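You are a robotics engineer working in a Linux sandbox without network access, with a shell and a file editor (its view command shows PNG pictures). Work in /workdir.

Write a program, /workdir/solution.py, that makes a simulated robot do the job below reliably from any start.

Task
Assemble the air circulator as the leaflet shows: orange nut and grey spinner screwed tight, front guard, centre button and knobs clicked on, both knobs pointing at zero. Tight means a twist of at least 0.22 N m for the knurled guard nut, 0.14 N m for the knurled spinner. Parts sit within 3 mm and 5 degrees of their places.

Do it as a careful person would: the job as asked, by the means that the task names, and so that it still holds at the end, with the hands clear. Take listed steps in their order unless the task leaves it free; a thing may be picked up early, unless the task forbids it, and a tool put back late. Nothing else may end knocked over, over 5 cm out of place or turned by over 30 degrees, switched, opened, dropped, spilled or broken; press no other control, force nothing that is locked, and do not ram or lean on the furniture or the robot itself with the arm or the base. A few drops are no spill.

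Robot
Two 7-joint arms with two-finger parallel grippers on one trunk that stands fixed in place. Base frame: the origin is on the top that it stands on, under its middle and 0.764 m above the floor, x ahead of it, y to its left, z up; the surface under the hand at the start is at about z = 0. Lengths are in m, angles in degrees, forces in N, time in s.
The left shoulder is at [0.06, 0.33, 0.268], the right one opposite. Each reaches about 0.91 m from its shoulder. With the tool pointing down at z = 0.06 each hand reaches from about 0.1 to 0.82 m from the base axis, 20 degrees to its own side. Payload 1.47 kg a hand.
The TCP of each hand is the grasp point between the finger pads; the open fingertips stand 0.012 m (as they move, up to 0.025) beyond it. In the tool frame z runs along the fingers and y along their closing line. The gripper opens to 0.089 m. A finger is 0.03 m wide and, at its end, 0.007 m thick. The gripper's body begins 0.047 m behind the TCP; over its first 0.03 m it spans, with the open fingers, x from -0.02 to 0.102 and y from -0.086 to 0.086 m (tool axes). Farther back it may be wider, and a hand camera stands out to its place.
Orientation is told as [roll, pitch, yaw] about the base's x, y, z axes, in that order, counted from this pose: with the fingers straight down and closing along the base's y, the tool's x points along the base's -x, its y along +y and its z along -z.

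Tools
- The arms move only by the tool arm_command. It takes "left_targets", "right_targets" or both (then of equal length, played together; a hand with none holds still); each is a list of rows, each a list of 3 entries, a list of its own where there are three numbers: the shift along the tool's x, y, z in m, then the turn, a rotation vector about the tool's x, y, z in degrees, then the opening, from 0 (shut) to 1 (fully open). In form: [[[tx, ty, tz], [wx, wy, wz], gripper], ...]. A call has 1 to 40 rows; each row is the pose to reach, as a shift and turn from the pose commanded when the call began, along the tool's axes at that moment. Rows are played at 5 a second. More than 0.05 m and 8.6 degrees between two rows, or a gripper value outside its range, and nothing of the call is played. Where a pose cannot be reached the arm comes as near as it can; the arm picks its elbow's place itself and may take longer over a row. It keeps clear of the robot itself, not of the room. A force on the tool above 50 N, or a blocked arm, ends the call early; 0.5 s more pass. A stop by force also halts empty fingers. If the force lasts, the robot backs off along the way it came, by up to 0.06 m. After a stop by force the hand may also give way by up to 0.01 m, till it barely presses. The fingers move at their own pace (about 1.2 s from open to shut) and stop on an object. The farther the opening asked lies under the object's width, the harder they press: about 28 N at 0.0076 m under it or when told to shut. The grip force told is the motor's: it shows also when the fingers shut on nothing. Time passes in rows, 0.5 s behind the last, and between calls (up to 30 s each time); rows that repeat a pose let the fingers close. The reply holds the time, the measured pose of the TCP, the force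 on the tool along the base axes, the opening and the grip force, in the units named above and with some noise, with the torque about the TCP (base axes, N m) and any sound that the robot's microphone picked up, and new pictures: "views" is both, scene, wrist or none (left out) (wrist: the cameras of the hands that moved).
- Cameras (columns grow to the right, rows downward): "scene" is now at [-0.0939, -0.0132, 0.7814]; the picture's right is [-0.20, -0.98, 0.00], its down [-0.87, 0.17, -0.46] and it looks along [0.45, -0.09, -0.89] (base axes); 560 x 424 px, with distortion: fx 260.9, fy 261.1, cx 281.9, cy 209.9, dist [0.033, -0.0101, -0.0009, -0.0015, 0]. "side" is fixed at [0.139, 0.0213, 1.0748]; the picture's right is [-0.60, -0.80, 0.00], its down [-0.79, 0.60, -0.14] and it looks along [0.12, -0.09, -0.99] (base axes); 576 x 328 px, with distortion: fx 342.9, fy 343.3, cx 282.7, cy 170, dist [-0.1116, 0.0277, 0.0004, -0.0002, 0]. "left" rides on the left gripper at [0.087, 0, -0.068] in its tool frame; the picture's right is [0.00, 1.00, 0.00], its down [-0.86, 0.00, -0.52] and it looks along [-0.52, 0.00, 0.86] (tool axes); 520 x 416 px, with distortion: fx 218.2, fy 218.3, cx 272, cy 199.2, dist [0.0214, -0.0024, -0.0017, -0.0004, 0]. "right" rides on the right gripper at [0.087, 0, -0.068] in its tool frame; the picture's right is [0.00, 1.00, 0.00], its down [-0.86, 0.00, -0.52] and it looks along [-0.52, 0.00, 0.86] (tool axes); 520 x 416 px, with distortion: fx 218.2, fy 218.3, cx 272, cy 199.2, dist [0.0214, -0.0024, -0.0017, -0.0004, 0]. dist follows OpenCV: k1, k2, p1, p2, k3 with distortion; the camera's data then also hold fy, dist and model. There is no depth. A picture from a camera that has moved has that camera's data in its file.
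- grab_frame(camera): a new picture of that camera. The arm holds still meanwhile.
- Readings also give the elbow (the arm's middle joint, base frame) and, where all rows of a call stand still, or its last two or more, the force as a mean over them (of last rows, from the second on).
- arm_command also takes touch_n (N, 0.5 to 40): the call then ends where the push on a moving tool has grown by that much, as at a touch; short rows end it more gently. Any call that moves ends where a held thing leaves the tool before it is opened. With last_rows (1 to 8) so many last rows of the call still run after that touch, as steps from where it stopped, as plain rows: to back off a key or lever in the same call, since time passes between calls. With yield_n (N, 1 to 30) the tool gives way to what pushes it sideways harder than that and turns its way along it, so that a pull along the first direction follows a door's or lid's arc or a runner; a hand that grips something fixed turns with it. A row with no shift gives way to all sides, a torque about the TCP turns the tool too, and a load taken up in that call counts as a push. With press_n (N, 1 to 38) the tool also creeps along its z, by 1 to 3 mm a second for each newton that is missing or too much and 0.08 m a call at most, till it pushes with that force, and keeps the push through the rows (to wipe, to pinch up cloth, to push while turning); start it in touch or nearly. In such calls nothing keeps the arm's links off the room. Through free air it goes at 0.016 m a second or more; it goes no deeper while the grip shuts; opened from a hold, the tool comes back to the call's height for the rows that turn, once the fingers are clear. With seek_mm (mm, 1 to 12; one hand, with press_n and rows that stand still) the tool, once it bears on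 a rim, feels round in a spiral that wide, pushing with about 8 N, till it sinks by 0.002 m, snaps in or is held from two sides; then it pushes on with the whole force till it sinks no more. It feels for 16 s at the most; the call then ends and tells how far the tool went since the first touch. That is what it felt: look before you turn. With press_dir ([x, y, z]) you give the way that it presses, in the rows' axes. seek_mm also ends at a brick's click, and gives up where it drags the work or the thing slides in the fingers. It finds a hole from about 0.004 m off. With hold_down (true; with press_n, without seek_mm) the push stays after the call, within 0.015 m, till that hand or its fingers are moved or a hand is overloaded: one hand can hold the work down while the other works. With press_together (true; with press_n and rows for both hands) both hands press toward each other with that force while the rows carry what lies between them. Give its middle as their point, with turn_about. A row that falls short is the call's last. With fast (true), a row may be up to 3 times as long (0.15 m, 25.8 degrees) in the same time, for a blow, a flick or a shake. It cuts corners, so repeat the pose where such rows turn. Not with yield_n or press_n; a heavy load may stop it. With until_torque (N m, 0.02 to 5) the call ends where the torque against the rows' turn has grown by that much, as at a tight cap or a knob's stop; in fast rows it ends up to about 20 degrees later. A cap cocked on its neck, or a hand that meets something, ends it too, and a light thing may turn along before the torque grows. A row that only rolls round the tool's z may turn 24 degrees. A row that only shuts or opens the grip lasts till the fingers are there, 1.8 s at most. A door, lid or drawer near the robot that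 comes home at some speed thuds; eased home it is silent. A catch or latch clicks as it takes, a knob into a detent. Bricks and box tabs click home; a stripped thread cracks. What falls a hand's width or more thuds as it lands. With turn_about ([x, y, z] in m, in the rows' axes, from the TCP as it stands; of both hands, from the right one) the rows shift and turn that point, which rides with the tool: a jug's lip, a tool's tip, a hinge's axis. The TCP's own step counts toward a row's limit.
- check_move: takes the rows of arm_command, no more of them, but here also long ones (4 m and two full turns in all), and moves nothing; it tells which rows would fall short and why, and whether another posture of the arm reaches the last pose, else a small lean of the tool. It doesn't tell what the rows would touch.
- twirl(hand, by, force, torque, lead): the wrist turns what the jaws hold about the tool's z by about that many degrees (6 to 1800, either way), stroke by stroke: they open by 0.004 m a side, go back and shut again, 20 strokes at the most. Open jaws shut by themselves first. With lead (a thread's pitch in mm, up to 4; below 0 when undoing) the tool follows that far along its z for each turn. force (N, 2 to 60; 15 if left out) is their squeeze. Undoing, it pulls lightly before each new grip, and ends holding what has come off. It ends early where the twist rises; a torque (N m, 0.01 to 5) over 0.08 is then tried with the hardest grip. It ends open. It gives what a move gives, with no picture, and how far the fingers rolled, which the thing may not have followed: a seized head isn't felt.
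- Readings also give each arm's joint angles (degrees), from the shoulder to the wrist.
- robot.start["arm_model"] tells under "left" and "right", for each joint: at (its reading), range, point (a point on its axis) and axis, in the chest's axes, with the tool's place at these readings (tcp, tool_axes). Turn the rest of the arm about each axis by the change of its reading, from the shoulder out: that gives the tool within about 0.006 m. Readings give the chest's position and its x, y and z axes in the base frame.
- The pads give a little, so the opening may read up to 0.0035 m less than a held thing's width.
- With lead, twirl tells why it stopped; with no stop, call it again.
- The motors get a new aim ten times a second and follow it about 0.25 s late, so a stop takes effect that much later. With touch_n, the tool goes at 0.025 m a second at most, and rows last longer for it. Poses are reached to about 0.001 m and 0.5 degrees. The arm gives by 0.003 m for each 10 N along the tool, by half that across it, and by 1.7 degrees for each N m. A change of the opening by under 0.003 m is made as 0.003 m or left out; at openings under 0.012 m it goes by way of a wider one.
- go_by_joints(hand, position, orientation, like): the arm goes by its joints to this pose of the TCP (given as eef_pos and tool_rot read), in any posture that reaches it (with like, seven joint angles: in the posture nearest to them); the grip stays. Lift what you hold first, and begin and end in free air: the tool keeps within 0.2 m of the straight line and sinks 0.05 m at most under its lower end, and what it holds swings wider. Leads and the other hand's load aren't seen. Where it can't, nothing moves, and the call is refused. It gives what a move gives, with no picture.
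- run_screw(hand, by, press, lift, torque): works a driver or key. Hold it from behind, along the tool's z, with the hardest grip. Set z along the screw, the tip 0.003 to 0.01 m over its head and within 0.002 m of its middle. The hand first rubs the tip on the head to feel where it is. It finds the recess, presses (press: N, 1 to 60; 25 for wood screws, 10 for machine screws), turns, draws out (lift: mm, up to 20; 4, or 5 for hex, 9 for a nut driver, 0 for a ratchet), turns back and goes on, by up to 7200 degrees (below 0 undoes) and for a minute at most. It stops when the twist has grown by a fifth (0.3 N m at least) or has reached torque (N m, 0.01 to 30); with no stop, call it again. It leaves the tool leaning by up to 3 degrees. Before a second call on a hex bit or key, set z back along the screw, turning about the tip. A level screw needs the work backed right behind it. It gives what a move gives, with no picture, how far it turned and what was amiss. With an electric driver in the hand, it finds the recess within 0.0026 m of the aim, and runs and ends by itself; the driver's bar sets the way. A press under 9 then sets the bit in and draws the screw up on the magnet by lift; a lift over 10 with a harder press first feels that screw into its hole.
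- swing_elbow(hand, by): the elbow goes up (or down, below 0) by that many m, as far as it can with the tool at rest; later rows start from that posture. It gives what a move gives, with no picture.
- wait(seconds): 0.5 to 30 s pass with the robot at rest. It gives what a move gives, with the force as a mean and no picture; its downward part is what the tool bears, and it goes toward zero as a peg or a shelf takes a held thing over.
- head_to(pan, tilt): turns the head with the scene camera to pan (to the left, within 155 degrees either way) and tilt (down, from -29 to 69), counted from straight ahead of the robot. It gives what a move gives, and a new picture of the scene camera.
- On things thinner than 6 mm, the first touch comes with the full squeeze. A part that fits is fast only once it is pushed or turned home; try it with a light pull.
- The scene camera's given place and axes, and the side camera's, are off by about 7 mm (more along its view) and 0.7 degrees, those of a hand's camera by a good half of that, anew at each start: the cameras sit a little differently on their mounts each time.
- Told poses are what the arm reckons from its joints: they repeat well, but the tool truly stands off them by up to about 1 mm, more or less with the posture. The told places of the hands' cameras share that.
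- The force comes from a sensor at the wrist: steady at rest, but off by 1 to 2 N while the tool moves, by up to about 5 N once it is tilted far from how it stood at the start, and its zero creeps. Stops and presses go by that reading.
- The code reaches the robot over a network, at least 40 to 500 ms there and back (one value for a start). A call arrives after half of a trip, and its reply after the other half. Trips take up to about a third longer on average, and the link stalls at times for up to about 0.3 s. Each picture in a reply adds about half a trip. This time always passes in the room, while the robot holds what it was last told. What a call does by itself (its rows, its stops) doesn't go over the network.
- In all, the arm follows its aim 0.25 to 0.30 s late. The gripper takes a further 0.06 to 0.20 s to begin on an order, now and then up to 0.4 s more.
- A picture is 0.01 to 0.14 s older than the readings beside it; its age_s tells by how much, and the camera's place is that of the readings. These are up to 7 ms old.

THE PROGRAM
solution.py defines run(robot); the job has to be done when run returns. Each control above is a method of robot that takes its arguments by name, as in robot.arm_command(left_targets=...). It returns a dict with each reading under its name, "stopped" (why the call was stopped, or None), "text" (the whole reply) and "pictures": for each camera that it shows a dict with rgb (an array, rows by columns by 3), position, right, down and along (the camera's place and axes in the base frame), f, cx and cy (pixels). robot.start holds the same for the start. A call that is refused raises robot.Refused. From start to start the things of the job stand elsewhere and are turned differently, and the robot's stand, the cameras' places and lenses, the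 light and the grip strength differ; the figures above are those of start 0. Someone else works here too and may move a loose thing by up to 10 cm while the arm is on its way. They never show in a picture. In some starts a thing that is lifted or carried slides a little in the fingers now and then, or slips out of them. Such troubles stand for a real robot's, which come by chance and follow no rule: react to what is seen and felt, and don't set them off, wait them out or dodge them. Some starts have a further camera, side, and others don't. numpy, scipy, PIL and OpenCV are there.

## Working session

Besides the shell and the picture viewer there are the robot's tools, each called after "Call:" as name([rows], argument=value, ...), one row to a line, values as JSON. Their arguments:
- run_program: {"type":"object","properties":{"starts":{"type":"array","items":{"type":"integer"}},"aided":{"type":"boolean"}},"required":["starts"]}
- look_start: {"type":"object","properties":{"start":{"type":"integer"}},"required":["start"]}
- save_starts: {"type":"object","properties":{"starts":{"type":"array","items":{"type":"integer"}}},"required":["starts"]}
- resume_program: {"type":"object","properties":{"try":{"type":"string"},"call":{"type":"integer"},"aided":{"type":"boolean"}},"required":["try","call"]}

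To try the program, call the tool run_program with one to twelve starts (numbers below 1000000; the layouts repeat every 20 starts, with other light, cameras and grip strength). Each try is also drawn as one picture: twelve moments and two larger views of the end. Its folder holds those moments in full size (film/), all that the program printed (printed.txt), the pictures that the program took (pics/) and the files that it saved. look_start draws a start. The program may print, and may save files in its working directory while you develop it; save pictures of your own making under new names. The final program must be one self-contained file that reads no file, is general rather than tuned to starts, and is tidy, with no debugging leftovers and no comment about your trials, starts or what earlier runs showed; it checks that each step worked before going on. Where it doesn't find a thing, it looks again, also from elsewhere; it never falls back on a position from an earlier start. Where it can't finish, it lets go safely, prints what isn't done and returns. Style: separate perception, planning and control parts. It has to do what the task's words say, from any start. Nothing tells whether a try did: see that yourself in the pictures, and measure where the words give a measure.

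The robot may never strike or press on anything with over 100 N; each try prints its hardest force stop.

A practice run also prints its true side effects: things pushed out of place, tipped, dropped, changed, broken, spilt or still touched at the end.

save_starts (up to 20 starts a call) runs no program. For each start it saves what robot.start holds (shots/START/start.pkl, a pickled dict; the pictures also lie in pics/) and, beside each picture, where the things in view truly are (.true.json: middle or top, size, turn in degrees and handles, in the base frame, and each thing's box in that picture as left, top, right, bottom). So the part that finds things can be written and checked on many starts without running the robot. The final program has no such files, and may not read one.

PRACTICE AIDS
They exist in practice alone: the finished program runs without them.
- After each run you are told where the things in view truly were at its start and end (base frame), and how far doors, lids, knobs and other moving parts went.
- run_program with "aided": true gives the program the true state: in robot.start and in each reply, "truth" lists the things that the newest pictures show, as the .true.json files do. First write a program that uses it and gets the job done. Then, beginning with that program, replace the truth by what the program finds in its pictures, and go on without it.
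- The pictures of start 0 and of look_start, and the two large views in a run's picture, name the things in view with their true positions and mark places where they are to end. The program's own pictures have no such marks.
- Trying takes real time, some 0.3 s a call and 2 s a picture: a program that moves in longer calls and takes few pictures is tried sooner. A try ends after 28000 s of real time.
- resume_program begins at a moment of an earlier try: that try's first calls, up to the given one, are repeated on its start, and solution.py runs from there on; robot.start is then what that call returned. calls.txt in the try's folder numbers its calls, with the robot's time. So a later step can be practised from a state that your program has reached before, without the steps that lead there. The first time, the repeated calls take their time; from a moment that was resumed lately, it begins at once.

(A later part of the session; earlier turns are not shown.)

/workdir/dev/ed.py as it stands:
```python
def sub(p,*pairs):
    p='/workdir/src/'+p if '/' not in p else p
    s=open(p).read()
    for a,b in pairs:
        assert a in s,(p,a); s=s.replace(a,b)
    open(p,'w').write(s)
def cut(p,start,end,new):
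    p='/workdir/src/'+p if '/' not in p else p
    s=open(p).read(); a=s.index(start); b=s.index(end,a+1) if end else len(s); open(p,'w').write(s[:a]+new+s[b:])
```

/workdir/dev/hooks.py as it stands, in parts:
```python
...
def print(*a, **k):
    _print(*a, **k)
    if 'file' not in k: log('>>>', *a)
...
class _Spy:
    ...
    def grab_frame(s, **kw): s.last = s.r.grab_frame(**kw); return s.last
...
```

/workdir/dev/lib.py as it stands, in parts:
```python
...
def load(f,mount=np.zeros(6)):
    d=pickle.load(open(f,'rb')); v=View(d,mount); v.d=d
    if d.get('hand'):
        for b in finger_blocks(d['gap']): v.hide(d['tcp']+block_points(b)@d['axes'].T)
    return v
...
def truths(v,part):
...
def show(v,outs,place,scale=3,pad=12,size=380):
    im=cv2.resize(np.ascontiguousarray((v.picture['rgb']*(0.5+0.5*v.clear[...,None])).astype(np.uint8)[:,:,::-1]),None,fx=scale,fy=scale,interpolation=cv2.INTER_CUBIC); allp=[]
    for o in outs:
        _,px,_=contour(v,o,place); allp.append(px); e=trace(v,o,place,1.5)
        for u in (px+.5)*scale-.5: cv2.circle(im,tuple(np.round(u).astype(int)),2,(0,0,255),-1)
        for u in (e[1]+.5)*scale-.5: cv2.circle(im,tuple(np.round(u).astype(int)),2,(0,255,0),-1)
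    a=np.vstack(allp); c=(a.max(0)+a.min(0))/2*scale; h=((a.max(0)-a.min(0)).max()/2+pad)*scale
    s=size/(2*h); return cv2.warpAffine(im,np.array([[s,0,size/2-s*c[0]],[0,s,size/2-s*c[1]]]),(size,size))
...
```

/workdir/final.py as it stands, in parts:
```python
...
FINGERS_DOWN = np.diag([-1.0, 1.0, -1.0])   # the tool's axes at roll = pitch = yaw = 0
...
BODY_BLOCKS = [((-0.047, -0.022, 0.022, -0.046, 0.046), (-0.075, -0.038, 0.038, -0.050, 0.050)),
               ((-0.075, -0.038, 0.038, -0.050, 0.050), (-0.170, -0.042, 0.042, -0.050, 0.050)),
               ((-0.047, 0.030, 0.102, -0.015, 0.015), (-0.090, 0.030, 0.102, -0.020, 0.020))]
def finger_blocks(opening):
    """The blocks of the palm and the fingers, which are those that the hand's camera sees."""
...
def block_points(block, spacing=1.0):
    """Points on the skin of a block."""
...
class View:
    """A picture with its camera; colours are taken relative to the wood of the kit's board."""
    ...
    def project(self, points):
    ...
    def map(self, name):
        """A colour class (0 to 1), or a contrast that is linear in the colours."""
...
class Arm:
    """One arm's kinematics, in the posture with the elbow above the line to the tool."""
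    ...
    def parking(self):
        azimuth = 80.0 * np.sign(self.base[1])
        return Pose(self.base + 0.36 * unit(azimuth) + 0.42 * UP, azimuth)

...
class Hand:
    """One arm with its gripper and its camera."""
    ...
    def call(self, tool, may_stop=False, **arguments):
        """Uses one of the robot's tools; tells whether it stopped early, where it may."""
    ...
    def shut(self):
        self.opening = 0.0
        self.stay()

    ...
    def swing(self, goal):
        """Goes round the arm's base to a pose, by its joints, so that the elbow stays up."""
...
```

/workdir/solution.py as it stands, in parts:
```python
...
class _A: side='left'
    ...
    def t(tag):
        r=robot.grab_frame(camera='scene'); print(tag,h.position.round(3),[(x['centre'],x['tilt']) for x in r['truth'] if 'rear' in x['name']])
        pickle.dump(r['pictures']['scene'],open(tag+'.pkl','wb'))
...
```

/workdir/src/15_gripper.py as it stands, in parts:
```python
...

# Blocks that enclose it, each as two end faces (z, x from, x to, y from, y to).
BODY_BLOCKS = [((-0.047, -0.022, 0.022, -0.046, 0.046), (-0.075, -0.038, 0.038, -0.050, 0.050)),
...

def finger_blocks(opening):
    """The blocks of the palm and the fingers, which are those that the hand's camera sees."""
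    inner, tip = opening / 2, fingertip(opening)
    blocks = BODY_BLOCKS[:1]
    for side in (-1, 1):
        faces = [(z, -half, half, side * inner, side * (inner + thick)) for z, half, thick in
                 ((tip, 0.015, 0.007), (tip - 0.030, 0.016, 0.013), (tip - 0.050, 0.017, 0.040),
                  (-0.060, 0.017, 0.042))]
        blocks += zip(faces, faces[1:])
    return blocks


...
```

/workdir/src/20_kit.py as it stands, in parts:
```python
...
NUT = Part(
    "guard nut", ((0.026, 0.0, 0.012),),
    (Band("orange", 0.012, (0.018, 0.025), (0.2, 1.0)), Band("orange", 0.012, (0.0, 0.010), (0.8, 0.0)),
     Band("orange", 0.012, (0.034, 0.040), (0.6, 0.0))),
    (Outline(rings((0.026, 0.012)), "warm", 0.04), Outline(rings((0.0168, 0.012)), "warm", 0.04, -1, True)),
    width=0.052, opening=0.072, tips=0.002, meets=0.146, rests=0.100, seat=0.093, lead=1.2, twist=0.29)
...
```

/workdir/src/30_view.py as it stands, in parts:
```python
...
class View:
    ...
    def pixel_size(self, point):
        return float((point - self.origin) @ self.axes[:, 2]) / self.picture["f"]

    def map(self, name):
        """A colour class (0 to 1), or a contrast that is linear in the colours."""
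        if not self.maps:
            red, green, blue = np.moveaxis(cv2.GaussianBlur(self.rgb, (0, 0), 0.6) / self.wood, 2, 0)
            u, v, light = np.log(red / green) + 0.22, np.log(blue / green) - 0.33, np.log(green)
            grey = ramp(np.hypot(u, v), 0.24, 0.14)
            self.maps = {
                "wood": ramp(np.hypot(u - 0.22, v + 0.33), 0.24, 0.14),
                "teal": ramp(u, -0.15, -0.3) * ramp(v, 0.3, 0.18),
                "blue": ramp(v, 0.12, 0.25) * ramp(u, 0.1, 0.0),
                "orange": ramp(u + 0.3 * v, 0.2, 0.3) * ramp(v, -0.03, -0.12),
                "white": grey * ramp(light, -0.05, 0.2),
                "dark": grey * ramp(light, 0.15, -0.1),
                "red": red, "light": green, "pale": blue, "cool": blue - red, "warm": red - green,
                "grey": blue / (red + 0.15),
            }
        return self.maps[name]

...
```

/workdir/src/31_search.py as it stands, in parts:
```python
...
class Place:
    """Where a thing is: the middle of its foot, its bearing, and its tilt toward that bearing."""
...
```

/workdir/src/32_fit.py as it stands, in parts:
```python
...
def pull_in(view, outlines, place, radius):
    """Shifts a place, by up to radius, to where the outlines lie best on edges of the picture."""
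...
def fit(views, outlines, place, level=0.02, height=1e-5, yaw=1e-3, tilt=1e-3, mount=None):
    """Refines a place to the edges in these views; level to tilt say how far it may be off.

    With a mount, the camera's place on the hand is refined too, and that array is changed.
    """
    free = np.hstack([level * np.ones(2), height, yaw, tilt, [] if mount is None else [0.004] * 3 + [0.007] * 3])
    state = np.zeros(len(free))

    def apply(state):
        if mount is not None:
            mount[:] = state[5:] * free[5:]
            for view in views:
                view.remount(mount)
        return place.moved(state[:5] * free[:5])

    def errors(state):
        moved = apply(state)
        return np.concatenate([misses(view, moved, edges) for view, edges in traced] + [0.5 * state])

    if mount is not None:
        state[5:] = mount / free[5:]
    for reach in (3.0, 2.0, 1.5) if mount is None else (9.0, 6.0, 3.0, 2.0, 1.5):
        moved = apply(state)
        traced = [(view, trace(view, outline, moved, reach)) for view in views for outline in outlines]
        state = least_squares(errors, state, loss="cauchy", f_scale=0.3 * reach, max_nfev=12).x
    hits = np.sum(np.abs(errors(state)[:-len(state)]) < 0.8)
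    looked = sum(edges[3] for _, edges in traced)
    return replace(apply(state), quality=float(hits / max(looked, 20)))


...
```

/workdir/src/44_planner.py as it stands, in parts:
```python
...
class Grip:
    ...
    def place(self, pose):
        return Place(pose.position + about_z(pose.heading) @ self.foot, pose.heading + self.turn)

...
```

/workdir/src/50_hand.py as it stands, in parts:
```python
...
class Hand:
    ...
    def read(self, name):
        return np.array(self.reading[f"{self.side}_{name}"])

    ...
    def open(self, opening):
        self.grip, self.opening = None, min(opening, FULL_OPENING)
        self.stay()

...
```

Call:
resume_program(try="030_start41", call=222, aided=true)

```text
start 41: the program ran to its end; ended at 318 s after 26 calls; force stops 0; side effects: sf nut is still touched; picture: runs/032_start41/film.png
truly, at the start (base frame, m): fan motor stand middle [0.31, 0.05, 0.082], turned -90.0 degrees; rear fan guard middle [0.399, 0.325, 0.032], turned -90.0 degrees; fan rotor middle [0.243, 0.212, 0.022], turned -90.0 degrees; knurled guard nut middle [0.364, -0.081, 0.015], turned 111.0 degrees; knurled spinner middle [0.249, -0.075, 0.019], turned -90.0 degrees; front fan guard middle [0.399, -0.22, 0.038], turned -90.0 degrees; centre button middle [0.244, -0.15, 0.017], turned -90.0 degrees; fan control knob middle [0.244, 0.34, 0.018], turned -90.0 degrees; fan control knob middle [0.244, -0.24, 0.018], turned -90.0 degrees; air circulator kit board middle [0.334, 0.05, 0.005], turned -90.0 degrees; air circulator leaflet middle [0.631, 0.122, 0.133], turned -91.0 degrees; tape measure middle [0.62, -0.175, 0.033], turned -60.0 degrees; rubber mallet middle [0.36, -0.45, 0.029], turned 6.0 degrees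; spray bottle trigger middle [0.667, -0.516, 0.225], turned to -0.0 degrees (shut 0.0, open 20.0); sponge middle [0.68, -0.38, 0.016]
truly, at the end (base frame, m): fan motor stand middle [0.31, 0.05, 0.082], turned -90.0 degrees; rear fan guard middle [0.354, 0.03, 0.131], turned -142.0 degrees; fan rotor middle [0.243, 0.212, 0.022], turned -90.0 degrees; knurled guard nut middle [0.365, -0.08, 0.197], turned 111.0 degrees; knurled spinner middle [0.249, -0.075, 0.019], turned -90.0 degrees; front fan guard middle [0.399, -0.22, 0.038], turned -90.0 degrees; centre button middle [0.244, -0.15, 0.017], turned -90.0 degrees; fan control knob middle [0.241, 0.082, 0.046], turned -90.0 degrees; fan control knob middle [0.241, 0.02, 0.046], turned -89.0 degrees; air circulator kit board middle [0.334, 0.05, 0.005], turned -90.0 degrees; tape measure middle [0.62, -0.175, 0.033], turned -60.0 degrees; air circulator leaflet middle [0.631, 0.122, 0.133], turned -91.0 degrees; right tool box catch middle [0.338, -0.627, 0.132], turned to 0.0 degrees (shut 0.0, open 100.0); yellow t-shirt middle [0.076, -0.627, 0.011], its own corners (two of the hem, then the upper outer ends) [[0.186, -0.6, 0.013], [0.185, -0.675, 0.008], [0.106, -0.694, 0.009], [0.106, -0.564, 0.011]], the middle of its top edge [0.188, -0.623, 0.009], 29% lying open; rubber mallet middle [0.36, -0.45, 0.029], turned 6.0 degrees; tool box lid middle [0.45, -0.737, 0.166], turned to -0.0 degrees (shut 0.0, open 105.0)
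truly, parts that move: spray bottle trigger turns from 0 (shut) to 20 (open) degrees: -0 at the start, -0 to -0 on the way, -0 at the end; right tool box catch turns from 0 (shut) to 100 (open) degrees: 0 at the start, 0 to 0 on the way, 0 at the end; tool box lid turns from 0 (shut) to 105 (open) degrees: -0 at the start, -0 to -0 on the way, -0 at the end
a [0.348 0.052 0.219] [([0.348, 0.051, 0.122], 0)]
b [ 0.365 -0.081  0.22 ] [([0.348, 0.051, 0.122], 0)]
z190 [ 0.364 -0.08   0.19 ] [([0.348, 0.051, 0.122], 0)]
z133 [ 0.364 -0.079  0.133] [([0.348, 0.051, 0.122], 0)]
z100 [ 0.364 -0.08   0.101] [([0.348, 0.051, 0.122], 0)]
z69 [ 0.364 -0.08   0.068] [([0.348, 0.051, 0.122], 0)]
z50 [ 0.364 -0.079  0.05 ] [([0.35, 0.043, 0.131], 16)]
z33 [ 0.364 -0.08   0.033] [([0.354, 0.03, 0.131], 26)]
shut [ 0.364 -0.08   0.033] [([0.354, 0.03, 0.131], 26)]
u45 [ 0.364 -0.08   0.045] [([0.354, 0.03, 0.131], 26)]
u95 [ 0.365 -0.079  0.095] [([0.354, 0.03, 0.131], 26)]
u150 [ 0.364 -0.08   0.15 ] [([0.354, 0.03, 0.131], 26)]
u215 [ 0.364 -0.079  0.214] [([0.354, 0.03, 0.131], 26)]
```

```bash
cd /workdir && ls runs/032_start41 runs/032_start41/film | tr '\n' ' ' && python - <<'E'
exec(open('dev/lib.py').read())
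ims=[]
for n in ('z133','z69','z33'):
    d=pickle.load(open(f'runs/032_start41/{n}.pkl','rb')); ims.append(cv2.resize(np.ascontiguousarray(d['rgb'][110:330,170:390,::-1]),None,fx=2.4,fy=2.4,interpolation=cv2.INTER_CUBIC))
tile(ims,3,'v/a.png')
E
```

```text
runs/032_start41: a.pkl b.pkl calls.txt film film.png pics printed.txt shut.pkl solution.py u150.pkl u215.pkl u45.pkl u95.pkl z100.pkl z133.pkl z190.pkl z33.pkl z50.pkl z69.pkl  runs/032_start41/film: 00_298s.png 01_301s.png 02_303s.png 03_304s.png 04_306s.png 05_308s.png 06_309s.png 07_312s.png 08_314s.png 09_315s.png 10_318s.png 11_318s.png 
```

View /workdir/v/a.png

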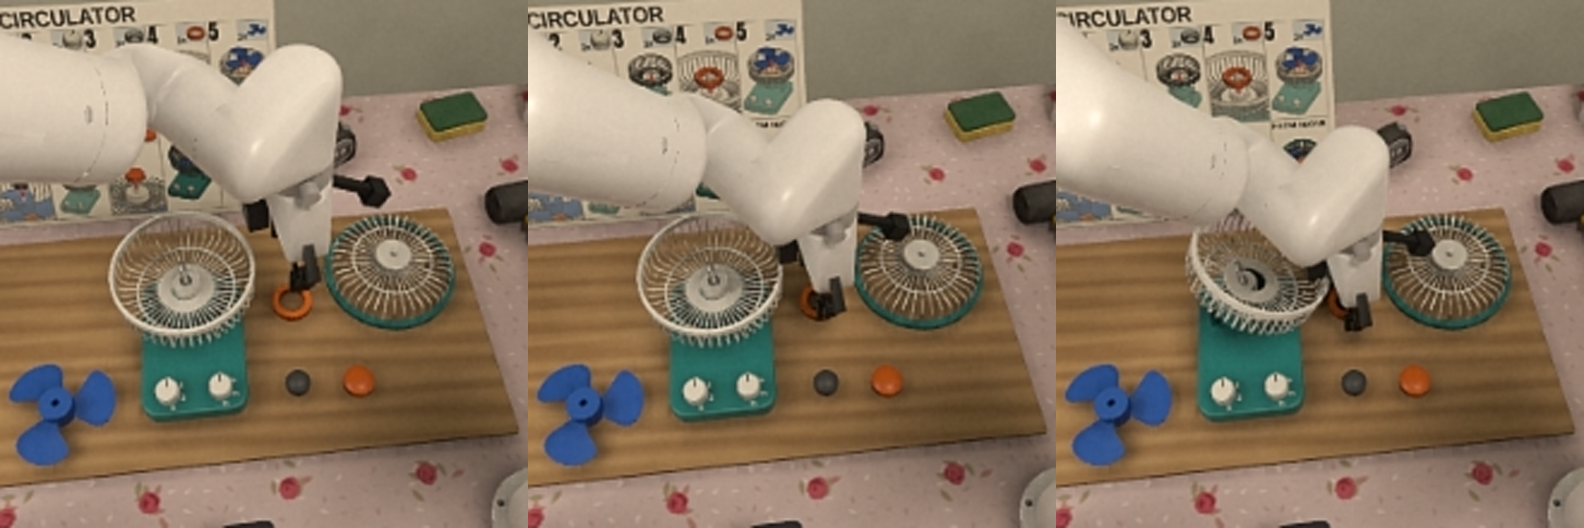

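```bash
cd /workdir && cat > dev/x1.py <<'E'

import pickle
def run(robot):
    L,R=[Hand(robot,Arm(robot.start,s)) for s in ('left','right')]
    R.swing(R.arm.parking())
    r=robot.head_to(pan=0,tilt=45); cam=np.array(r['pictures']['scene']['position'])
    mid=np.array([0.17,0.03,0.53]); n=cam-mid; n/=np.linalg.norm(n)
    z=np.array([0,-1.0,0]); z-=n*(z@n); z/=np.linalg.norm(z); w=np.cross(n,z)
    for k,a in enumerate((0,45,90,135,180,270)):
        y=np.cos(np.radians(a))*n+np.sin(np.radians(a))*w; x=np.cross(y,z); A=np.array([x,y,z]).T
        try: L.call('go_by_joints',hand='left',position=(mid+0.12*z).tolist(),orientation=Rotation.from_matrix(A@FINGERS_DOWN).as_euler('xyz',degrees=True).tolist())
        except Exception as e: print(a,e); continue
        if k==4: L.shut()
        d=dict(robot.grab_frame(camera='scene')['pictures']['scene']); d.update(tcp=L.position,axes=L.axes,gap=L.gap,q=L.read('joint angles')); pickle.dump(d,open(f'g{a:03d}.pkl','wb'))
E
cat final.py dev/x1.py > solution.py
```

```text
(no output)
```

Call:
run_program(starts=[41], aided=true)

```text
start 41: the program ran to its end; ended at 24 s after 19 calls; force stops 0; side effects: none; picture: runs/033_start41/film.png
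truly, at the start (base frame, m): fan motor stand middle [0.31, 0.05, 0.082], turned -90.0 degrees; rear fan guard middle [0.399, 0.325, 0.032], turned -90.0 degrees; fan rotor middle [0.243, 0.212, 0.022], turned -90.0 degrees; knurled guard nut middle [0.364, -0.081, 0.015], turned 111.0 degrees; knurled spinner middle [0.249, -0.075, 0.019], turned -90.0 degrees; front fan guard middle [0.399, -0.22, 0.038], turned -90.0 degrees; centre button middle [0.244, -0.15, 0.017], turned -90.0 degrees; fan control knob middle [0.244, 0.34, 0.018], turned -90.0 degrees; fan control knob middle [0.244, -0.24, 0.018], turned -90.0 degrees; air circulator kit board middle [0.334, 0.05, 0.005], turned -90.0 degrees; air circulator leaflet middle [0.631, 0.122, 0.133], turned -91.0 degrees; tape measure middle [0.62, -0.175, 0.033], turned -60.0 degrees; rubber mallet middle [0.36, -0.45, 0.029], turned 6.0 degrees; spray bottle trigger middle [0.667, -0.516, 0.225], turned to -0.0 degrees (shut 0.0, open 20.0); sponge middle [0.68, -0.38, 0.016]
truly, at the end (base frame, m): fan motor stand middle [0.31, 0.05, 0.082], turned -90.0 degrees; rear fan guard middle [0.399, 0.325, 0.032], turned -90.0 degrees; fan rotor middle [0.243, 0.212, 0.022], turned -90.0 degrees; knurled guard nut middle [0.364, -0.081, 0.015], turned 111.0 degrees; knurled spinner middle [0.249, -0.075, 0.019], turned -90.0 degrees; front fan guard middle [0.399, -0.22, 0.038], turned -90.0 degrees; centre button middle [0.244, -0.15, 0.017], turned -90.0 degrees; fan control knob middle [0.244, 0.34, 0.018], turned -90.0 degrees; fan control knob middle [0.244, -0.24, 0.018], turned -90.0 degrees; right tool box catch middle [0.338, -0.627, 0.132], turned to 0.0 degrees (shut 0.0, open 100.0); yellow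 t-shirt middle [0.076, -0.627, 0.011], its own corners (two of the hem, then the upper outer ends) [[0.186, -0.6, 0.013], [0.185, -0.675, 0.008], [0.106, -0.694, 0.009], [0.106, -0.564, 0.011]], the middle of its top edge [0.188, -0.623, 0.009], 29% lying open; tool box lid middle [0.45, -0.737, 0.166], turned to -0.0 degrees (shut 0.0, open 105.0)
truly, parts that move: spray bottle trigger turns from 0 (shut) to 20 (open) degrees: -0 at the start, -0 to -0 on the way, -0 at the end; right tool box catch turns from 0 (shut) to 100 (open) degrees: 0 at the start, 0 to 0 on the way, 0 at the end; left tool box catch turns from 0 (shut) to 100 (open) degrees: 0 at the start, 0 to 0 on the way, 0 at the end; tool box lid turns from 0 (shut) to 105 (open) degrees: -0 at the start, -0 to -0 on the way, -0 at the end
```

```bash
cd /workdir && cat runs/033_start41/printed.txt; cat > dev/t_grip.py <<'E'
exec(open('dev/lib.py').read())
ims=[]
for f in sorted(glob.glob('runs/033_start41/g*.pkl')):
    a=int(f[-7:-4]); d=pickle.load(open(f,'rb')); v=View(d); A=d['axes']
    n=v.origin-(d['tcp']-0.12*A[:,2]); n/=np.linalg.norm(n); w=np.cross(n,A[:,2]); w/=np.linalg.norm(w)
    print(a,(A.T@w).round(2),d['q'])
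    zs=np.arange(0.04,-0.30,-0.00066); us=np.arange(0.13,-0.13,-0.00066)
    P=d['tcp']+zs[None,:,None]*A[:,2]+us[:,None,None]*w; px=v.project(P).astype(np.float32)
    im=cv2.remap(np.ascontiguousarray(d['rgb'][:,:,::-1]),px[...,0],px[...,1],cv2.INTER_CUBIC)
    for z in np.arange(0,-0.3,-0.05): c=int((0.04-z)/0.00066); cv2.line(im,(c,0),(c,im.shape[0]),(0,255,255),1); cv2.putText(im,'%d'%round(z*1000),(c+2,12),0,0.4,(0,255,255))
    for u in np.arange(-0.1,0.11,0.05): r=int((0.13-u)/0.00066); cv2.line(im,(0,r),(im.shape[1],r),(0,255,255),1); cv2.putText(im,'%d'%round(u*1000),(2,r-2),0,0.4,(0,255,255))
    if len(sys.argv)>1:
        for b in BODY_BLOCKS+finger_blocks(d['gap']):
            Q=d['tcp']+block_points(b)@A.T; t=((d['tcp']-v.origin)@n)/((Q-v.origin)@n); Q=v.origin+t[:,None]*(Q-v.origin)-d['tcp']
            q=np.stack([(0.04-Q@A[:,2])/0.00066,(0.13-Q@w)/0.00066],1).astype(np.int32); cv2.polylines(im,[cv2.convexHull(q)],True,(0,0,255),1)
    cv2.putText(im,'up='+str((A.T@w).round(1)),(200,385),0,0.5,(255,0,0),2); ims.append(im)
tile(ims,3,'v/a.png')
E
python dev/t_grip.py 1
```

```text
0 [ 1. -0. -0.] [ 58.4 -46.5  12.7 141.8 104.6  20.5 -48.7]
45 [ 0.71  0.71 -0.  ] [ 75.5 -44.5   3.  140.2 105.8   9.5 -11. ]
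90 [-0.  1. -0.] [ 84.  -44.1  -2.1 138.9 108.6   4.5  28.4]
135 [-0.71  0.71 -0.  ] [ 95.2 -44.2  -9.3 135.9 117.1  -2.3  60. ]
180 [-1.  0.  0.] [101.9 -44.  -15.5 131.2 135.3  -6.2  82.7]
270 [ 0. -1.  0.] [104.5 -43.7 -20.  127.9 151.9  -7.7 152.9]
```

View /workdir/v/a.png

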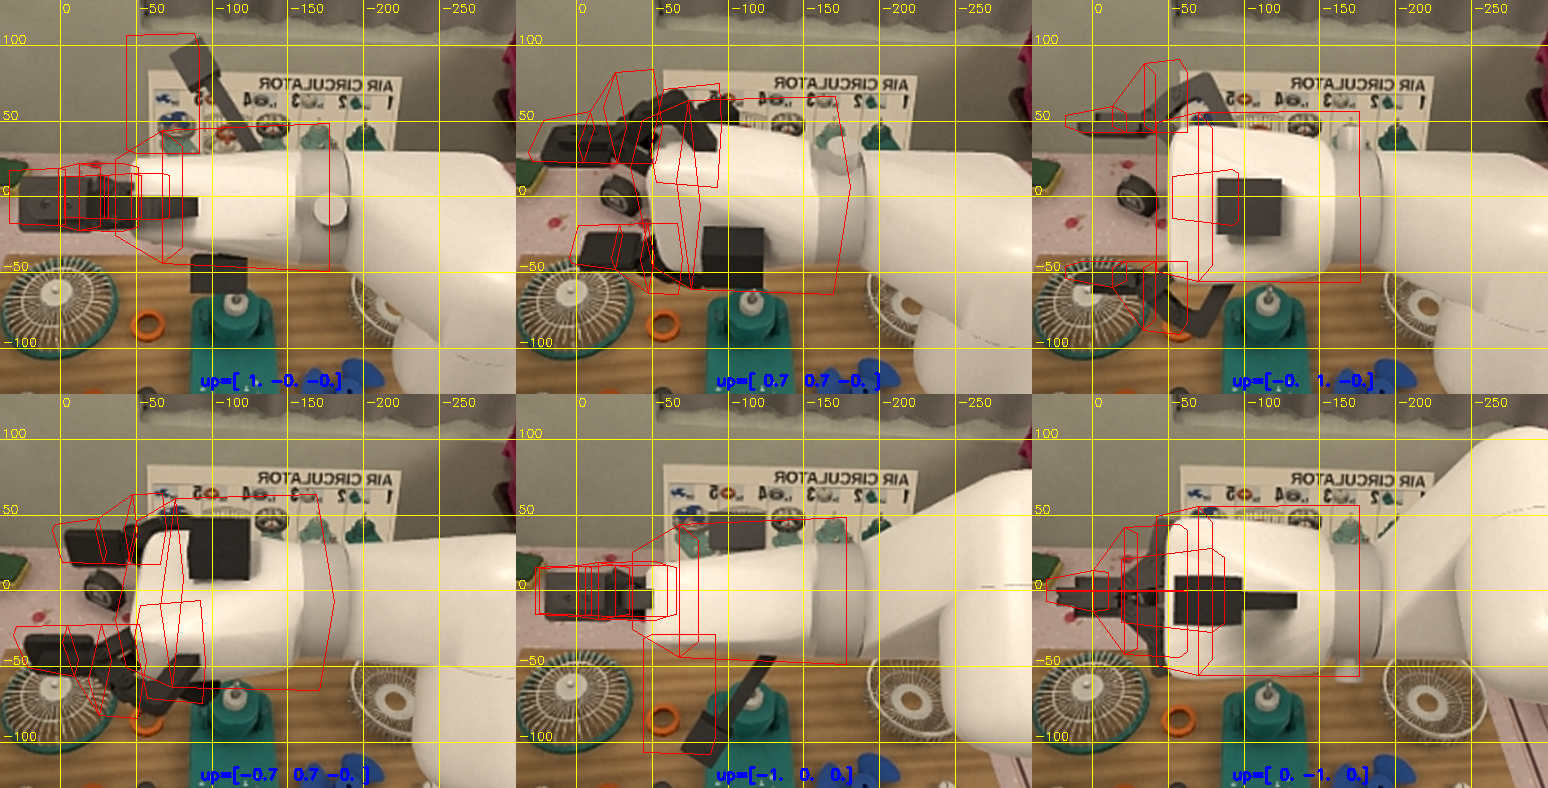

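```bash
cd /workdir && export OMP_NUM_THREADS=1 && python - <<'E'
exec(open('dev/ed.py').read())
cut('15_gripper.py','# Blocks that enclose it','def finger_blocks','''# Blocks that enclose it, each as two end faces (z, x from, x to, y from, y to): the palm, the body,
# the box on its back, the camera and the camera's rod.
BODY_BLOCKS = [((-0.047, -0.022, 0.022, -0.046, 0.046), (-0.075, -0.036, 0.036, -0.050, 0.050)),
               ((-0.075, -0.032, 0.032, -0.052, 0.052), (-0.200, -0.040, 0.040, -0.052, 0.052)),
               ((-0.082, -0.059, -0.030, -0.018, 0.018), (-0.122, -0.059, -0.030, -0.018, 0.018)),
               ((-0.060, 0.076, 0.102, -0.015, 0.015), (-0.105, 0.076, 0.114, -0.015, 0.015)),
               ((-0.090, 0.070, 0.090, -0.007, 0.007), (-0.130, 0.035, 0.055, -0.007, 0.007))]


''')
sub('15_gripper.py',('(-0.060, 0.017, 0.042))]','(-0.076, 0.017, 0.043))]'))
E
cat > dev/t_loc.py <<'E'
exec(open('dev/lib.py').read())
part=eval(sys.argv[1]); ims=[]; seen=0
for f in sorted(glob.glob(f'runs/0[3-9]*/*_{part.name.split()[0]}_locate.pkl')):
    d=pickle.load(open(f,'rb')); v=load(f,d['mount']); T=truths(v,part)
    if not T or ('start30/' in f and part is NUT and int(f.split('/')[-1][:3]) in range(37,58)): continue
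    g=Place(T[0].position+[0.002,-0.001,0]); p=fit([v],part.outlines,pull_in(v,part.outlines,g,0.006))
    print(f[5:],'z%.3f'%d['tcp'][2],'q%.2f'%p.quality,(p.position-T[0].position)*1e3)
    ims.append(show(v,part.outlines,p,size=260))
tile(ims[:18],6,'v/a.png')
E
python dev/t_loc.py NUT
```

```text
030_start30/029_guard_locate.pkl z0.134 q0.77 [ 1.12 -0.53  0.  ]
030_start30/030_guard_locate.pkl z0.068 q0.42 [0.64 0.33 0.  ]
030_start30/032_guard_locate.pkl z0.133 q0.80 [ 0.89 -0.36 -0.  ]
030_start30/033_guard_locate.pkl z0.068 q0.46 [0.63 0.48 0.  ]
030_start30/035_guard_locate.pkl z0.133 q0.80 [ 1.08 -0.05  0.  ]
030_start30/036_guard_locate.pkl z0.069 q0.44 [0.99 0.21 0.  ]
030_start30/066_guard_locate.pkl z0.133 q0.65 [ 1.56 -0.23  0.  ]
030_start30/067_guard_locate.pkl z0.068 q0.75 [ 1.08 -0.21 -0.  ]
030_start41/041_guard_locate.pkl z0.133 q0.88 [0.04 1.4  0.  ]
030_start41/042_guard_locate.pkl z0.069 q0.69 [-0.2   1.86  0.  ]
030_start46/041_guard_locate.pkl z0.133 q0.93 [ 0.01 -0.94 -0.  ]
030_start46/042_guard_locate.pkl z0.068 q0.69 [-0.58 -0.57 -0.  ]
```

View /workdir/v/a.png

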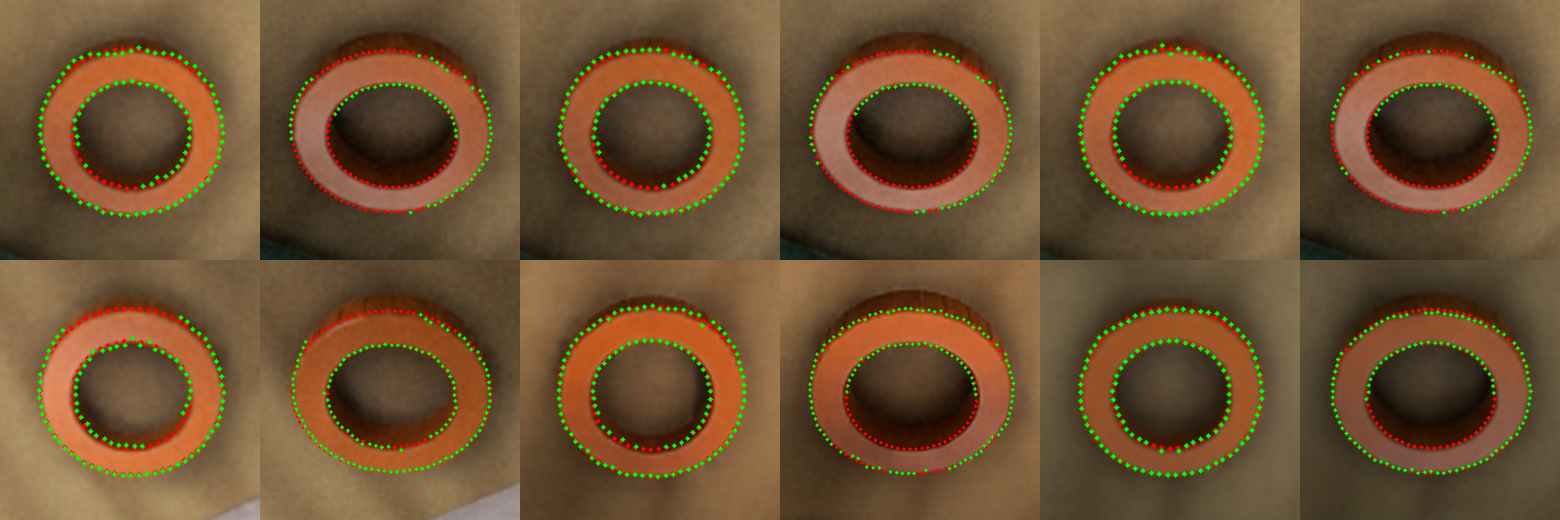

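```bash
cd /workdir && export OMP_NUM_THREADS=1 && ls data/20 | head -40 | tr '\n' ' '; cat > dev/t_ch.py <<'E'
exec(open('dev/lib.py').read())
part=eval(sys.argv[1])
V=[]
for f in sorted(glob.glob(f'runs/0[23][09]*/*_{part.name.split()[0]}_locate.pkl'))+sorted(glob.glob(f'runs/0[23][09]*/*_{part.name.split()[0]}_take.pkl'))+sorted(glob.glob(f'runs/0[23][09]*/*_{part.name.split()[0]}_mount.pkl')):
    d=pickle.load(open(f,'rb')); v=load(f,d['mount']); T=truths(v,part)
    if not T or ('start30/' in f and part is NUT and int(f.split('/')[-1][:3]) in range(37,58)): continue
    v.map('red'); m=v.maps; m['glow']=m['red']+m['warm']; m['glow2']=0.5*m['red']+m['warm']; V.append((v,T[0],f))
for ch,c in eval(sys.argv[2]):
    outs=[replace(o,channel=ch,contrast=c) for o in part.outlines]; Q=[];E=[]
    for v,T,f in V:
        g=Place(T.position+[0.002,-0.001,0]); p=fit([v],outs,pull_in(v,outs,g,0.006)); Q.append(p.quality); E.append(np.linalg.norm(p.position-T.position)*1e3)
    print(ch,c,'q',(np.array(Q)*10).round().astype(int),'mean %.2f'%np.mean(Q),'err',np.array(E).round().astype(int),'%.2f'%np.mean(E))
E
python dev/t_ch.py NUT "[('warm',.04),('red',.06),('glow',.08),('glow',.05),('glow2',.05)]"; python dev/t_ch.py BUTTON "[('warm',.04),('glow',.06),('glow2',.05)]"; python dev/t_ch.py ROTOR "[('pale',.08),('cool',.08)]"
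```

```text
button_right_hover.pkl button_right_look.pkl front_right_hover.pkl front_right_look.pkl knob0_left_hover.pkl knob0_left_look.pkl knob1_right_hover.pkl knob1_right_look.pkl nut_right_hover.pkl nut_right_look.pkl rear_left_hover.pkl rear_left_look.pkl rotor_left_hover.pkl rotor_left_look.pkl scene.pkl spinner_right_hover.pkl spinner_right_look.pkl stand_left_0.pkl stand_left_1.pkl stand_left_2.pkl stand_left_3.pkl stand_left_4.pkl stand_left_5.pkl stand_right_0.pkl stand_right_1.pkl stand_right_2.pkl stand_right_3.pkl stand_right_4.pkl stand_right_5.pkl warm 0.04 q [8 4 8 5 8 4 7 7 9 7 9 7 5 5 3 3 3 4 4 5 5] mean 0.57 err [1 1 1 1 1 1 2 1 1 2 1 1 2 2 2 6 0 1 2 1 2] 1.48
red 0.06 q [10  5 10  6 10  6 10  7  9  5 10  7  5  3  4  5  5  5  3  4  3] mean 0.62 err [1 1 1 0 1 0 1 1 2 2 1 0 1 1 3 2 1 1 1 3 2] 1.21
glow 0.08 q [10  6 10  7 10  6 10  7  9  5 10  7  6  5  5  5  5  5  4  3  4] mean 0.65 err [1 1 1 1 1 1 1 1 2 2 1 0 1 1 2 2 1 1 2 2 1] 1.14
glow 0.05 q [10  6 10  7 10  6 10  7  9  5 10  7  6  7  5  5  5  5  5  4  5] mean 0.68 err [1 1 1 1 1 1 1 1 2 2 1 0 1 1 2 2 1 1 2 2 1] 1.18
glow2 0.05 q [10  7 10  8 10  6  9  7  9  6 10  8  5  4  5  5  5  5  4  4  4] mean 0.67 err [1 1 1 1 1 1 1 1 2 2 1 1 2 1 2 2 1 1 2 1 1] 1.19
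warm 0.04 q [8 7 8 7 8 7 5 5 4 5 4 4 5 5 5] mean 0.59 err [ 2  1  1  1  3  2  1  2  1  5  3  7 10  5  7] 3.55
glow 0.06 q [10  9 10 10 10 10  5  3  8  4  5  4  4  5  5] mean 0.69 err [ 1  1  2  2  3  2  1  3  2  5  2  4 10  5  7] 3.28
glow2 0.05 q [10 10 10 10 10 10  5  4  9  5  5  3  4  5  4] mean 0.68 err [ 2  1  1  2  3  2  2  3  2  5  2  7 10  5  7] 3.59
pale 0.08 q [10 10  8  7 10 10  7  6  3  2  7  5  5  2  4] mean 0.64 err [0 0 1 1 1 2 0 1 1 2 2 2 1 2 2] 1.26
cool 0.08 q [10  9  8  7  9  8  5  4  2  1  6  5  5  2  3] mean 0.57 err [0 0 1 1 1 2 0 1 1 2 2 2 1 2 2] 1.28
```

```bash
cd /workdir && export OMP_NUM_THREADS=1 && python - <<'E'
exec(open('dev/ed.py').read())
sub('30_view.py',('"warm": red - green,\n                "grey": blue / (red + 0.15),','"warm": 1.5 * red - green,'))
sub('20_kit.py',('"warm", 0.04','"warm", 0.05'))
sub('32_fit.py',('''    hits = np.sum(np.abs(errors(state)[:-len(state)]) < 0.8)
''','''    tolerance = max(0.8, 0.0006 / views[0].pixel_size(place.position))
    hits = np.sum(np.abs(errors(state)[:-len(state)]) < tolerance)
'''))
E
grep -n '"grey"' src/*; python dev/t_ch.py NUT "[('warm',.05)]"; cat dev/t_plan.py; cat truth.py
```

```text
warm 0.05 q [10  7 10  8 10  7  9  7  9  7 10  8  8  5  6  5  7  5  5  5  5] mean 0.72 err [1 1 1 1 1 1 1 1 2 2 1 1 2 1 2 2 1 1 2 1 1] 1.19
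exec(open('dev/lib.py').read())
from truth import things
def scene_of(s):
    T=things(s); sc=Scene(); g=lambda k:[t for t in T if k in t['name']]
    b=g('kit board')[0]; sc.board=Area(Place(at_height(b['centre'],BOARD_TOP),b['yaw']+90),np.array([0.17,0.38]))
    t=g('motor')[0]; sc.stand=Place(at_height(np.array(t['centre'])+0.038*unit(t['yaw']+90),BOARD_TOP),t['yaw']+90)
    kn=sorted(g('knob'),key=lambda t:-t['centre'][1])
    nominal={'knob':(-.09,-.29),'front guard':(.065,-.27),'centre button':(-.09,-.2),'spinner':(-.085,-.125),'guard nut':(.01,-.125)}
    for i,it in enumerate(sc.items):
        c=kn[i:i+1] if i<2 else g(KEY[it.part.name])
        it.place=Place(at_height(c[0]['centre'],BOARD_TOP),c[0]['yaw']+90) if c else Place(sc.board.place.to_base(np.r_[nominal[it.part.name],0]))
    return sc
def fmt(p,it,goal):
    a=p.arm; return f"{it.part.name[:3]}:{a.side[0]}{p.grip.lean:+.0f}/{a.roll(p.grip.pose(it.place.position,p.pick_heading)):.0f},{a.roll(p.grip.pose(goal,p.put_heading)):.0f}/{p.cost:.1f}".replace('+0','')
if __name__=='__main__':
  for s in map(int,sys.argv[1:]) if len(sys.argv)>1 else range(20):
    st=pickle.load(open(f'shots/{s}/start.pkl','rb')); sc=scene_of(s); P=Planner([Arm(st,'left'),Arm(st,'right')],sc); out=[]; t0=time.time()
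    def prepare(it):
        for k in range(2):
            p=P.mounting(it)
            if p is not None and p.cost<2.5: return p
            r=P.relocation(it)
            if r is None: out.append('NO-RELOC'); return p
            if p is not None and r[0]>p.cost-0.7: return p
            out.append('['+fmt(r[1],it,r[2])+str(np.round(sc.board.place.to_local(r[2])[:2]*1e3).astype(int))+']')
            it.place=Place(r[2],it.place.yaw+r[1].put_heading-r[1].pick_heading)
        return P.mounting(it)
    for it in sc.items:
        if it.part is REAR_GUARD:
            for later in sc.items[3:]: prepare(later)
        p=prepare(it); out.append('NONE '+it.part.name if p is None else fmt(p,it,sc.target(it,0))); it.mounted=True
    print(s,'%.0fs'%(time.time()-t0),' '.join(out),flush=True)
import json,glob
def things(s):
    out={}
    for f in sorted(glob.glob(f'shots/{s}/pics/*.true.json')):
        for t in json.load(open(f))['things']:
            out[(t['name'],tuple(t['centre']))]=t
    return list(out.values())
if __name__=='__main__':
    import pickle
    for s in range(20):
        d=pickle.load(open(f'shots/{s}/start.pkl','rb'))
        print('==',s,d['left_eef_pos'],d['left_tool_rot'],d['right_eef_pos'],d['right_tool_rot'],d['head pan, tilt'],d['chest position'],list(d['pictures']))
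        for t in things(s):
            print('  ',t['name'],t['centre'],t.get('size'),t.get('yaw'),t.get('tilt'),t.get('foot_top_z'))
```

```bash
cd /workdir && export OMP_NUM_THREADS=1 && python - <<'E'
exec(open('dev/ed.py').read())
sub('dev/t_plan.py',("b=g('kit board')[0];","b=(g('kit board') or [dict(centre=np.array(g('motor')[0]['centre'])+[0.023,0,0],yaw=-90)])[0];"))
E
(python dev/t_plan.py 0 1 2 3 4 5 6 7 8 9 > /tmp/p0.txt & python dev/t_plan.py 10 11 12 13 14 15 16 17 18 19 > /tmp/p1.txt; wait); cat /tmp/p0.txt /tmp/p1.txt
```

```text
0 10s kno:l-13/-115,-89/2.0 [kno:r+19/5,63/2.0[  94 -126]] kno:r/74,-63/0.3 [gua:r/-82,23/0.5[  96 -124]] [spi:r+19/-33,94/2.8[125 145]] rea:l/62,1/0.1 gua:r/-37,-2/1.7 rot:r/1,-2/0.0 spi:l/-131,0/0.5 fro:r/-1,-2/0.0 cen:r+26/1,-2/2.3
1 4s kno:l+13/17,74/2.1 kno:r+13/34,-3/1.8 [gua:r/-89,-51/0.6[ -34 -174]] rea:l/5,-4/0.0 gua:r/-51,-3/0.9 rot:l+7/13,4/1.1 spi:l/-25,4/0.1 fro:r/2,-3/0.0 cen:r/-4,-3/0.0
2 6s [kno:l+26/-20,-63/2.9[ 94 164]] kno:l/-44,67/0.7 kno:r+13/24,-8/1.8 [gua:l/-13,43/0.2[ -24 -164]] rea:l/3,-1/0.0 gua:l/3,-4/1.2 rot:l+19/24,-4/1.9 spi:l/-22,-4/0.1 fro:r/-3,2/0.0 cen:r/-3,2/0.0
3 2s kno:l+13/22,140/2.3 kno:r+13/38,97/2.3 rea:l/-13,-2/0.0 gua:l/-4,-3/0.7 rot:l+7/-15,-3/1.1 spi:l/-4,-3/0.0 fro:r/-5,0/0.8 cen:r/-1,0/0.8
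4 6s [kno:l+19/-16,-65/2.3[ 94 164]] kno:l/-56,66/0.4 kno:r+13/19,-9/1.8 [gua:l/-14,54/0.5[ -34 -174]] rea:l/-0,-2/0.0 gua:l/54,4/1.0 rot:l+19/19,4/1.9 spi:l/-22,4/0.1 fro:r/4,1/0.0 cen:r/4,1/0.0
5 4s kno:l+13/29,83/2.1 kno:r+13/37,-0/1.8 [gua:r/-100,-48/0.8[ -34 -174]] rea:l/-4,-5/0.0 gua:r/-48,-1/1.1 rot:l+7/13,4/1.1 spi:l/-26,4/0.1 fro:r/4,-1/0.0 cen:r/-2,-1/0.0
6 5s kno:l+7/-21,13/1.2 kno:r+13/-21,-80/2.0 [gua:r/-71,-29/0.6[ -34 -174]] [spi:r+7/-45,90/1.9[ -45 -345]] rea:l/52,4/0.1 gua:r/-29,-1/1.0 rot:r/5,-1/0.0 spi:r/90,-1/1.2 fro:r/2,-1/0.0 cen:r+13/3,-1/1.5
7 4s kno:l+13/19,73/1.9 kno:r+13/36,-1/1.9 [gua:r/-100,-49/0.7[ -34 -174]] rea:l/-4,-5/0.0 gua:r/-49,-1/1.0 rot:l+7/13,4/1.1 spi:l/-25,4/0.1 fro:r/4,-1/0.0 cen:r/-2,-1/0.0
8 3s kno:l+7/-19,24/1.2 kno:r+13/-18,-77/2.0 [gua:r/-53,22/0.5[ 106 -124]] [spi:r+7/-22,-38/1.1[ -25 -165]] rea:l/54,-3/0.1 gua:r/22,-4/1.1 rot:r/-5,-4/0.0 spi:r/-48,-4/0.1 fro:r/3,-4/0.0 cen:r+13/-4,-4/1.5
9 7s [kno:l+26/-21,-63/2.9[ 94 164]] kno:l/-44,68/0.8 kno:r+13/13,-19/2.4 [gua:l/-32,55/0.5[ -34 -174]] rea:l/3,-1/0.0 gua:l/55,-4/0.9 rot:l+19/24,-4/1.9 spi:l/-21,-4/0.1 fro:r/-3,2/0.0 cen:r/-4,2/0.0
10 2s kno:r/-38,-16/0.0 kno:r+7/25,-45/1.4 [gua:r/-67,88/0.3[ -84 -314]] [spi:r+13/-10,-56/1.6[ -25 -175]] rea:r/-35,-5/0.0 gua:r/88,1/0.8 rot:r/-0,1/0.0 spi:r/-27,1/0.1 fro:r/-2,1/0.0 cen:r+13/2,1/1.5
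11 5s kno:r/-42,-23/0.1 kno:r+13/19,-63/2.0 [gua:r/-70,-79/0.6[ -54 -334]] [spi:r+19/-15,99/2.7[125 145]] rea:r/-39,2/0.0 gua:r/-79,-3/1.1 rot:r/5,-3/0.0 spi:r/129,-3/0.4 fro:r/-2,-3/0.0 cen:r+19/2,-3/1.9
12 6s [kno:l+26/-21,-63/2.9[ 94 164]] kno:l/-44,68/0.8 kno:r+13/13,-19/2.4 [gua:l/-12,55/0.4[ -34 -174]] rea:l/3,-1/0.0 gua:l/55,-4/0.9 rot:l+19/24,-4/1.9 spi:l/-21,-4/0.1 fro:r/-3,2/0.0 cen:r/-4,2/0.0
13 2s kno:r/-36,-9/0.0 kno:r/29,-38/0.1 [gua:r/-84,12/0.2[ -94 -304]] [spi:r+13/6,-24/1.5[ -25 -165]] rea:r/-33,2/0.0 gua:r/12,-1/0.6 rot:r/3,-1/0.0 spi:r/-24,-1/0.1 fro:r/1,-1/0.0 cen:r+13/-2,-1/1.5
14 9s [kno:l+19/15,-49/2.3[ 94 164]] kno:l/-29,77/0.8 [kno:r+26/-42,106/4.3[ -26 -166]] kno:r/-63,88/0.8 [gua:r/-106,-53/0.4[ -24 -164]] [spi:r+7/-40,136/1.9[ 125 -135]] rea:l/1,-4/0.1 gua:r/87,-0/1.2 rot:l/34,-5/0.0 spi:r/145,-0/1.1 fro:r/4,-0/0.0 cen:r+19/-5,-0/1.9
15 5s kno:l+7/-0,8/1.2 [kno:r+19/2,49/2.0[-106   24]] kno:r/70,-55/0.3 [spi:r+19/-16,-38/1.9[-105   15]] rea:r/-42,1/0.0 gua:r/-94,-2/1.7 rot:r/2,-2/0.0 spi:r/-29,-2/0.1 fro:r/3,-2/0.0 cen:r+26/-0,-2/2.3
16 13s kno:r+13/-40,-13/1.9 [kno:r+7/13,31/1.1[ -76 -296]] [kno:r/31,-4/0.1[ -76 -336]] kno:r+19/96,33/3.6 [gua:r/-54,-85/0.3[ -84 -314]] [spi:r+19/-0,105/2.7[125 145]] rea:r/-33,-4/0.0 gua:r/105,-2/0.8 rot:r/-1,-2/0.0 spi:r/136,-2/0.5 fro:r/-0,-2/0.0 cen:r+19/5,-2/1.9
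17 3s kno:l+13/31,82/2.0 kno:r+13/39,5/1.6 [gua:r/-129,-55/0.5[ -24 -184]] rea:l/43,3/0.0 gua:r/-55,3/0.8 rot:l+7/5,4/1.1 spi:l/-25,4/0.1 fro:r/4,3/0.0 cen:r/-0,3/0.0
18 4s [kno:l+26/-21,-1/2.6[-96  34]] kno:l/-51,62/0.2 [kno:r+13/3,-3/1.5[-136  -76]] kno:l/-16,-3/0.0 rea:l/-7,2/0.0 gua:l/-2,-1/0.6 rot:l+19/-35,-1/1.9 spi:l/-1,-1/0.0 fro:r/-3,3/0.6 cen:r/-4,3/0.6
19 4s kno:l+13/23,75/2.1 kno:r+13/39,-1/1.8 [gua:r/-99,-47/0.8[ -34 -174]] rea:l/-2,-3/0.0 gua:r/-47,-1/1.1 rot:l+7/16,-4/1.1 spi:l/-24,-4/0.1 fro:r/-5,-1/0.0 cen:r/-1,-1/0.0
```

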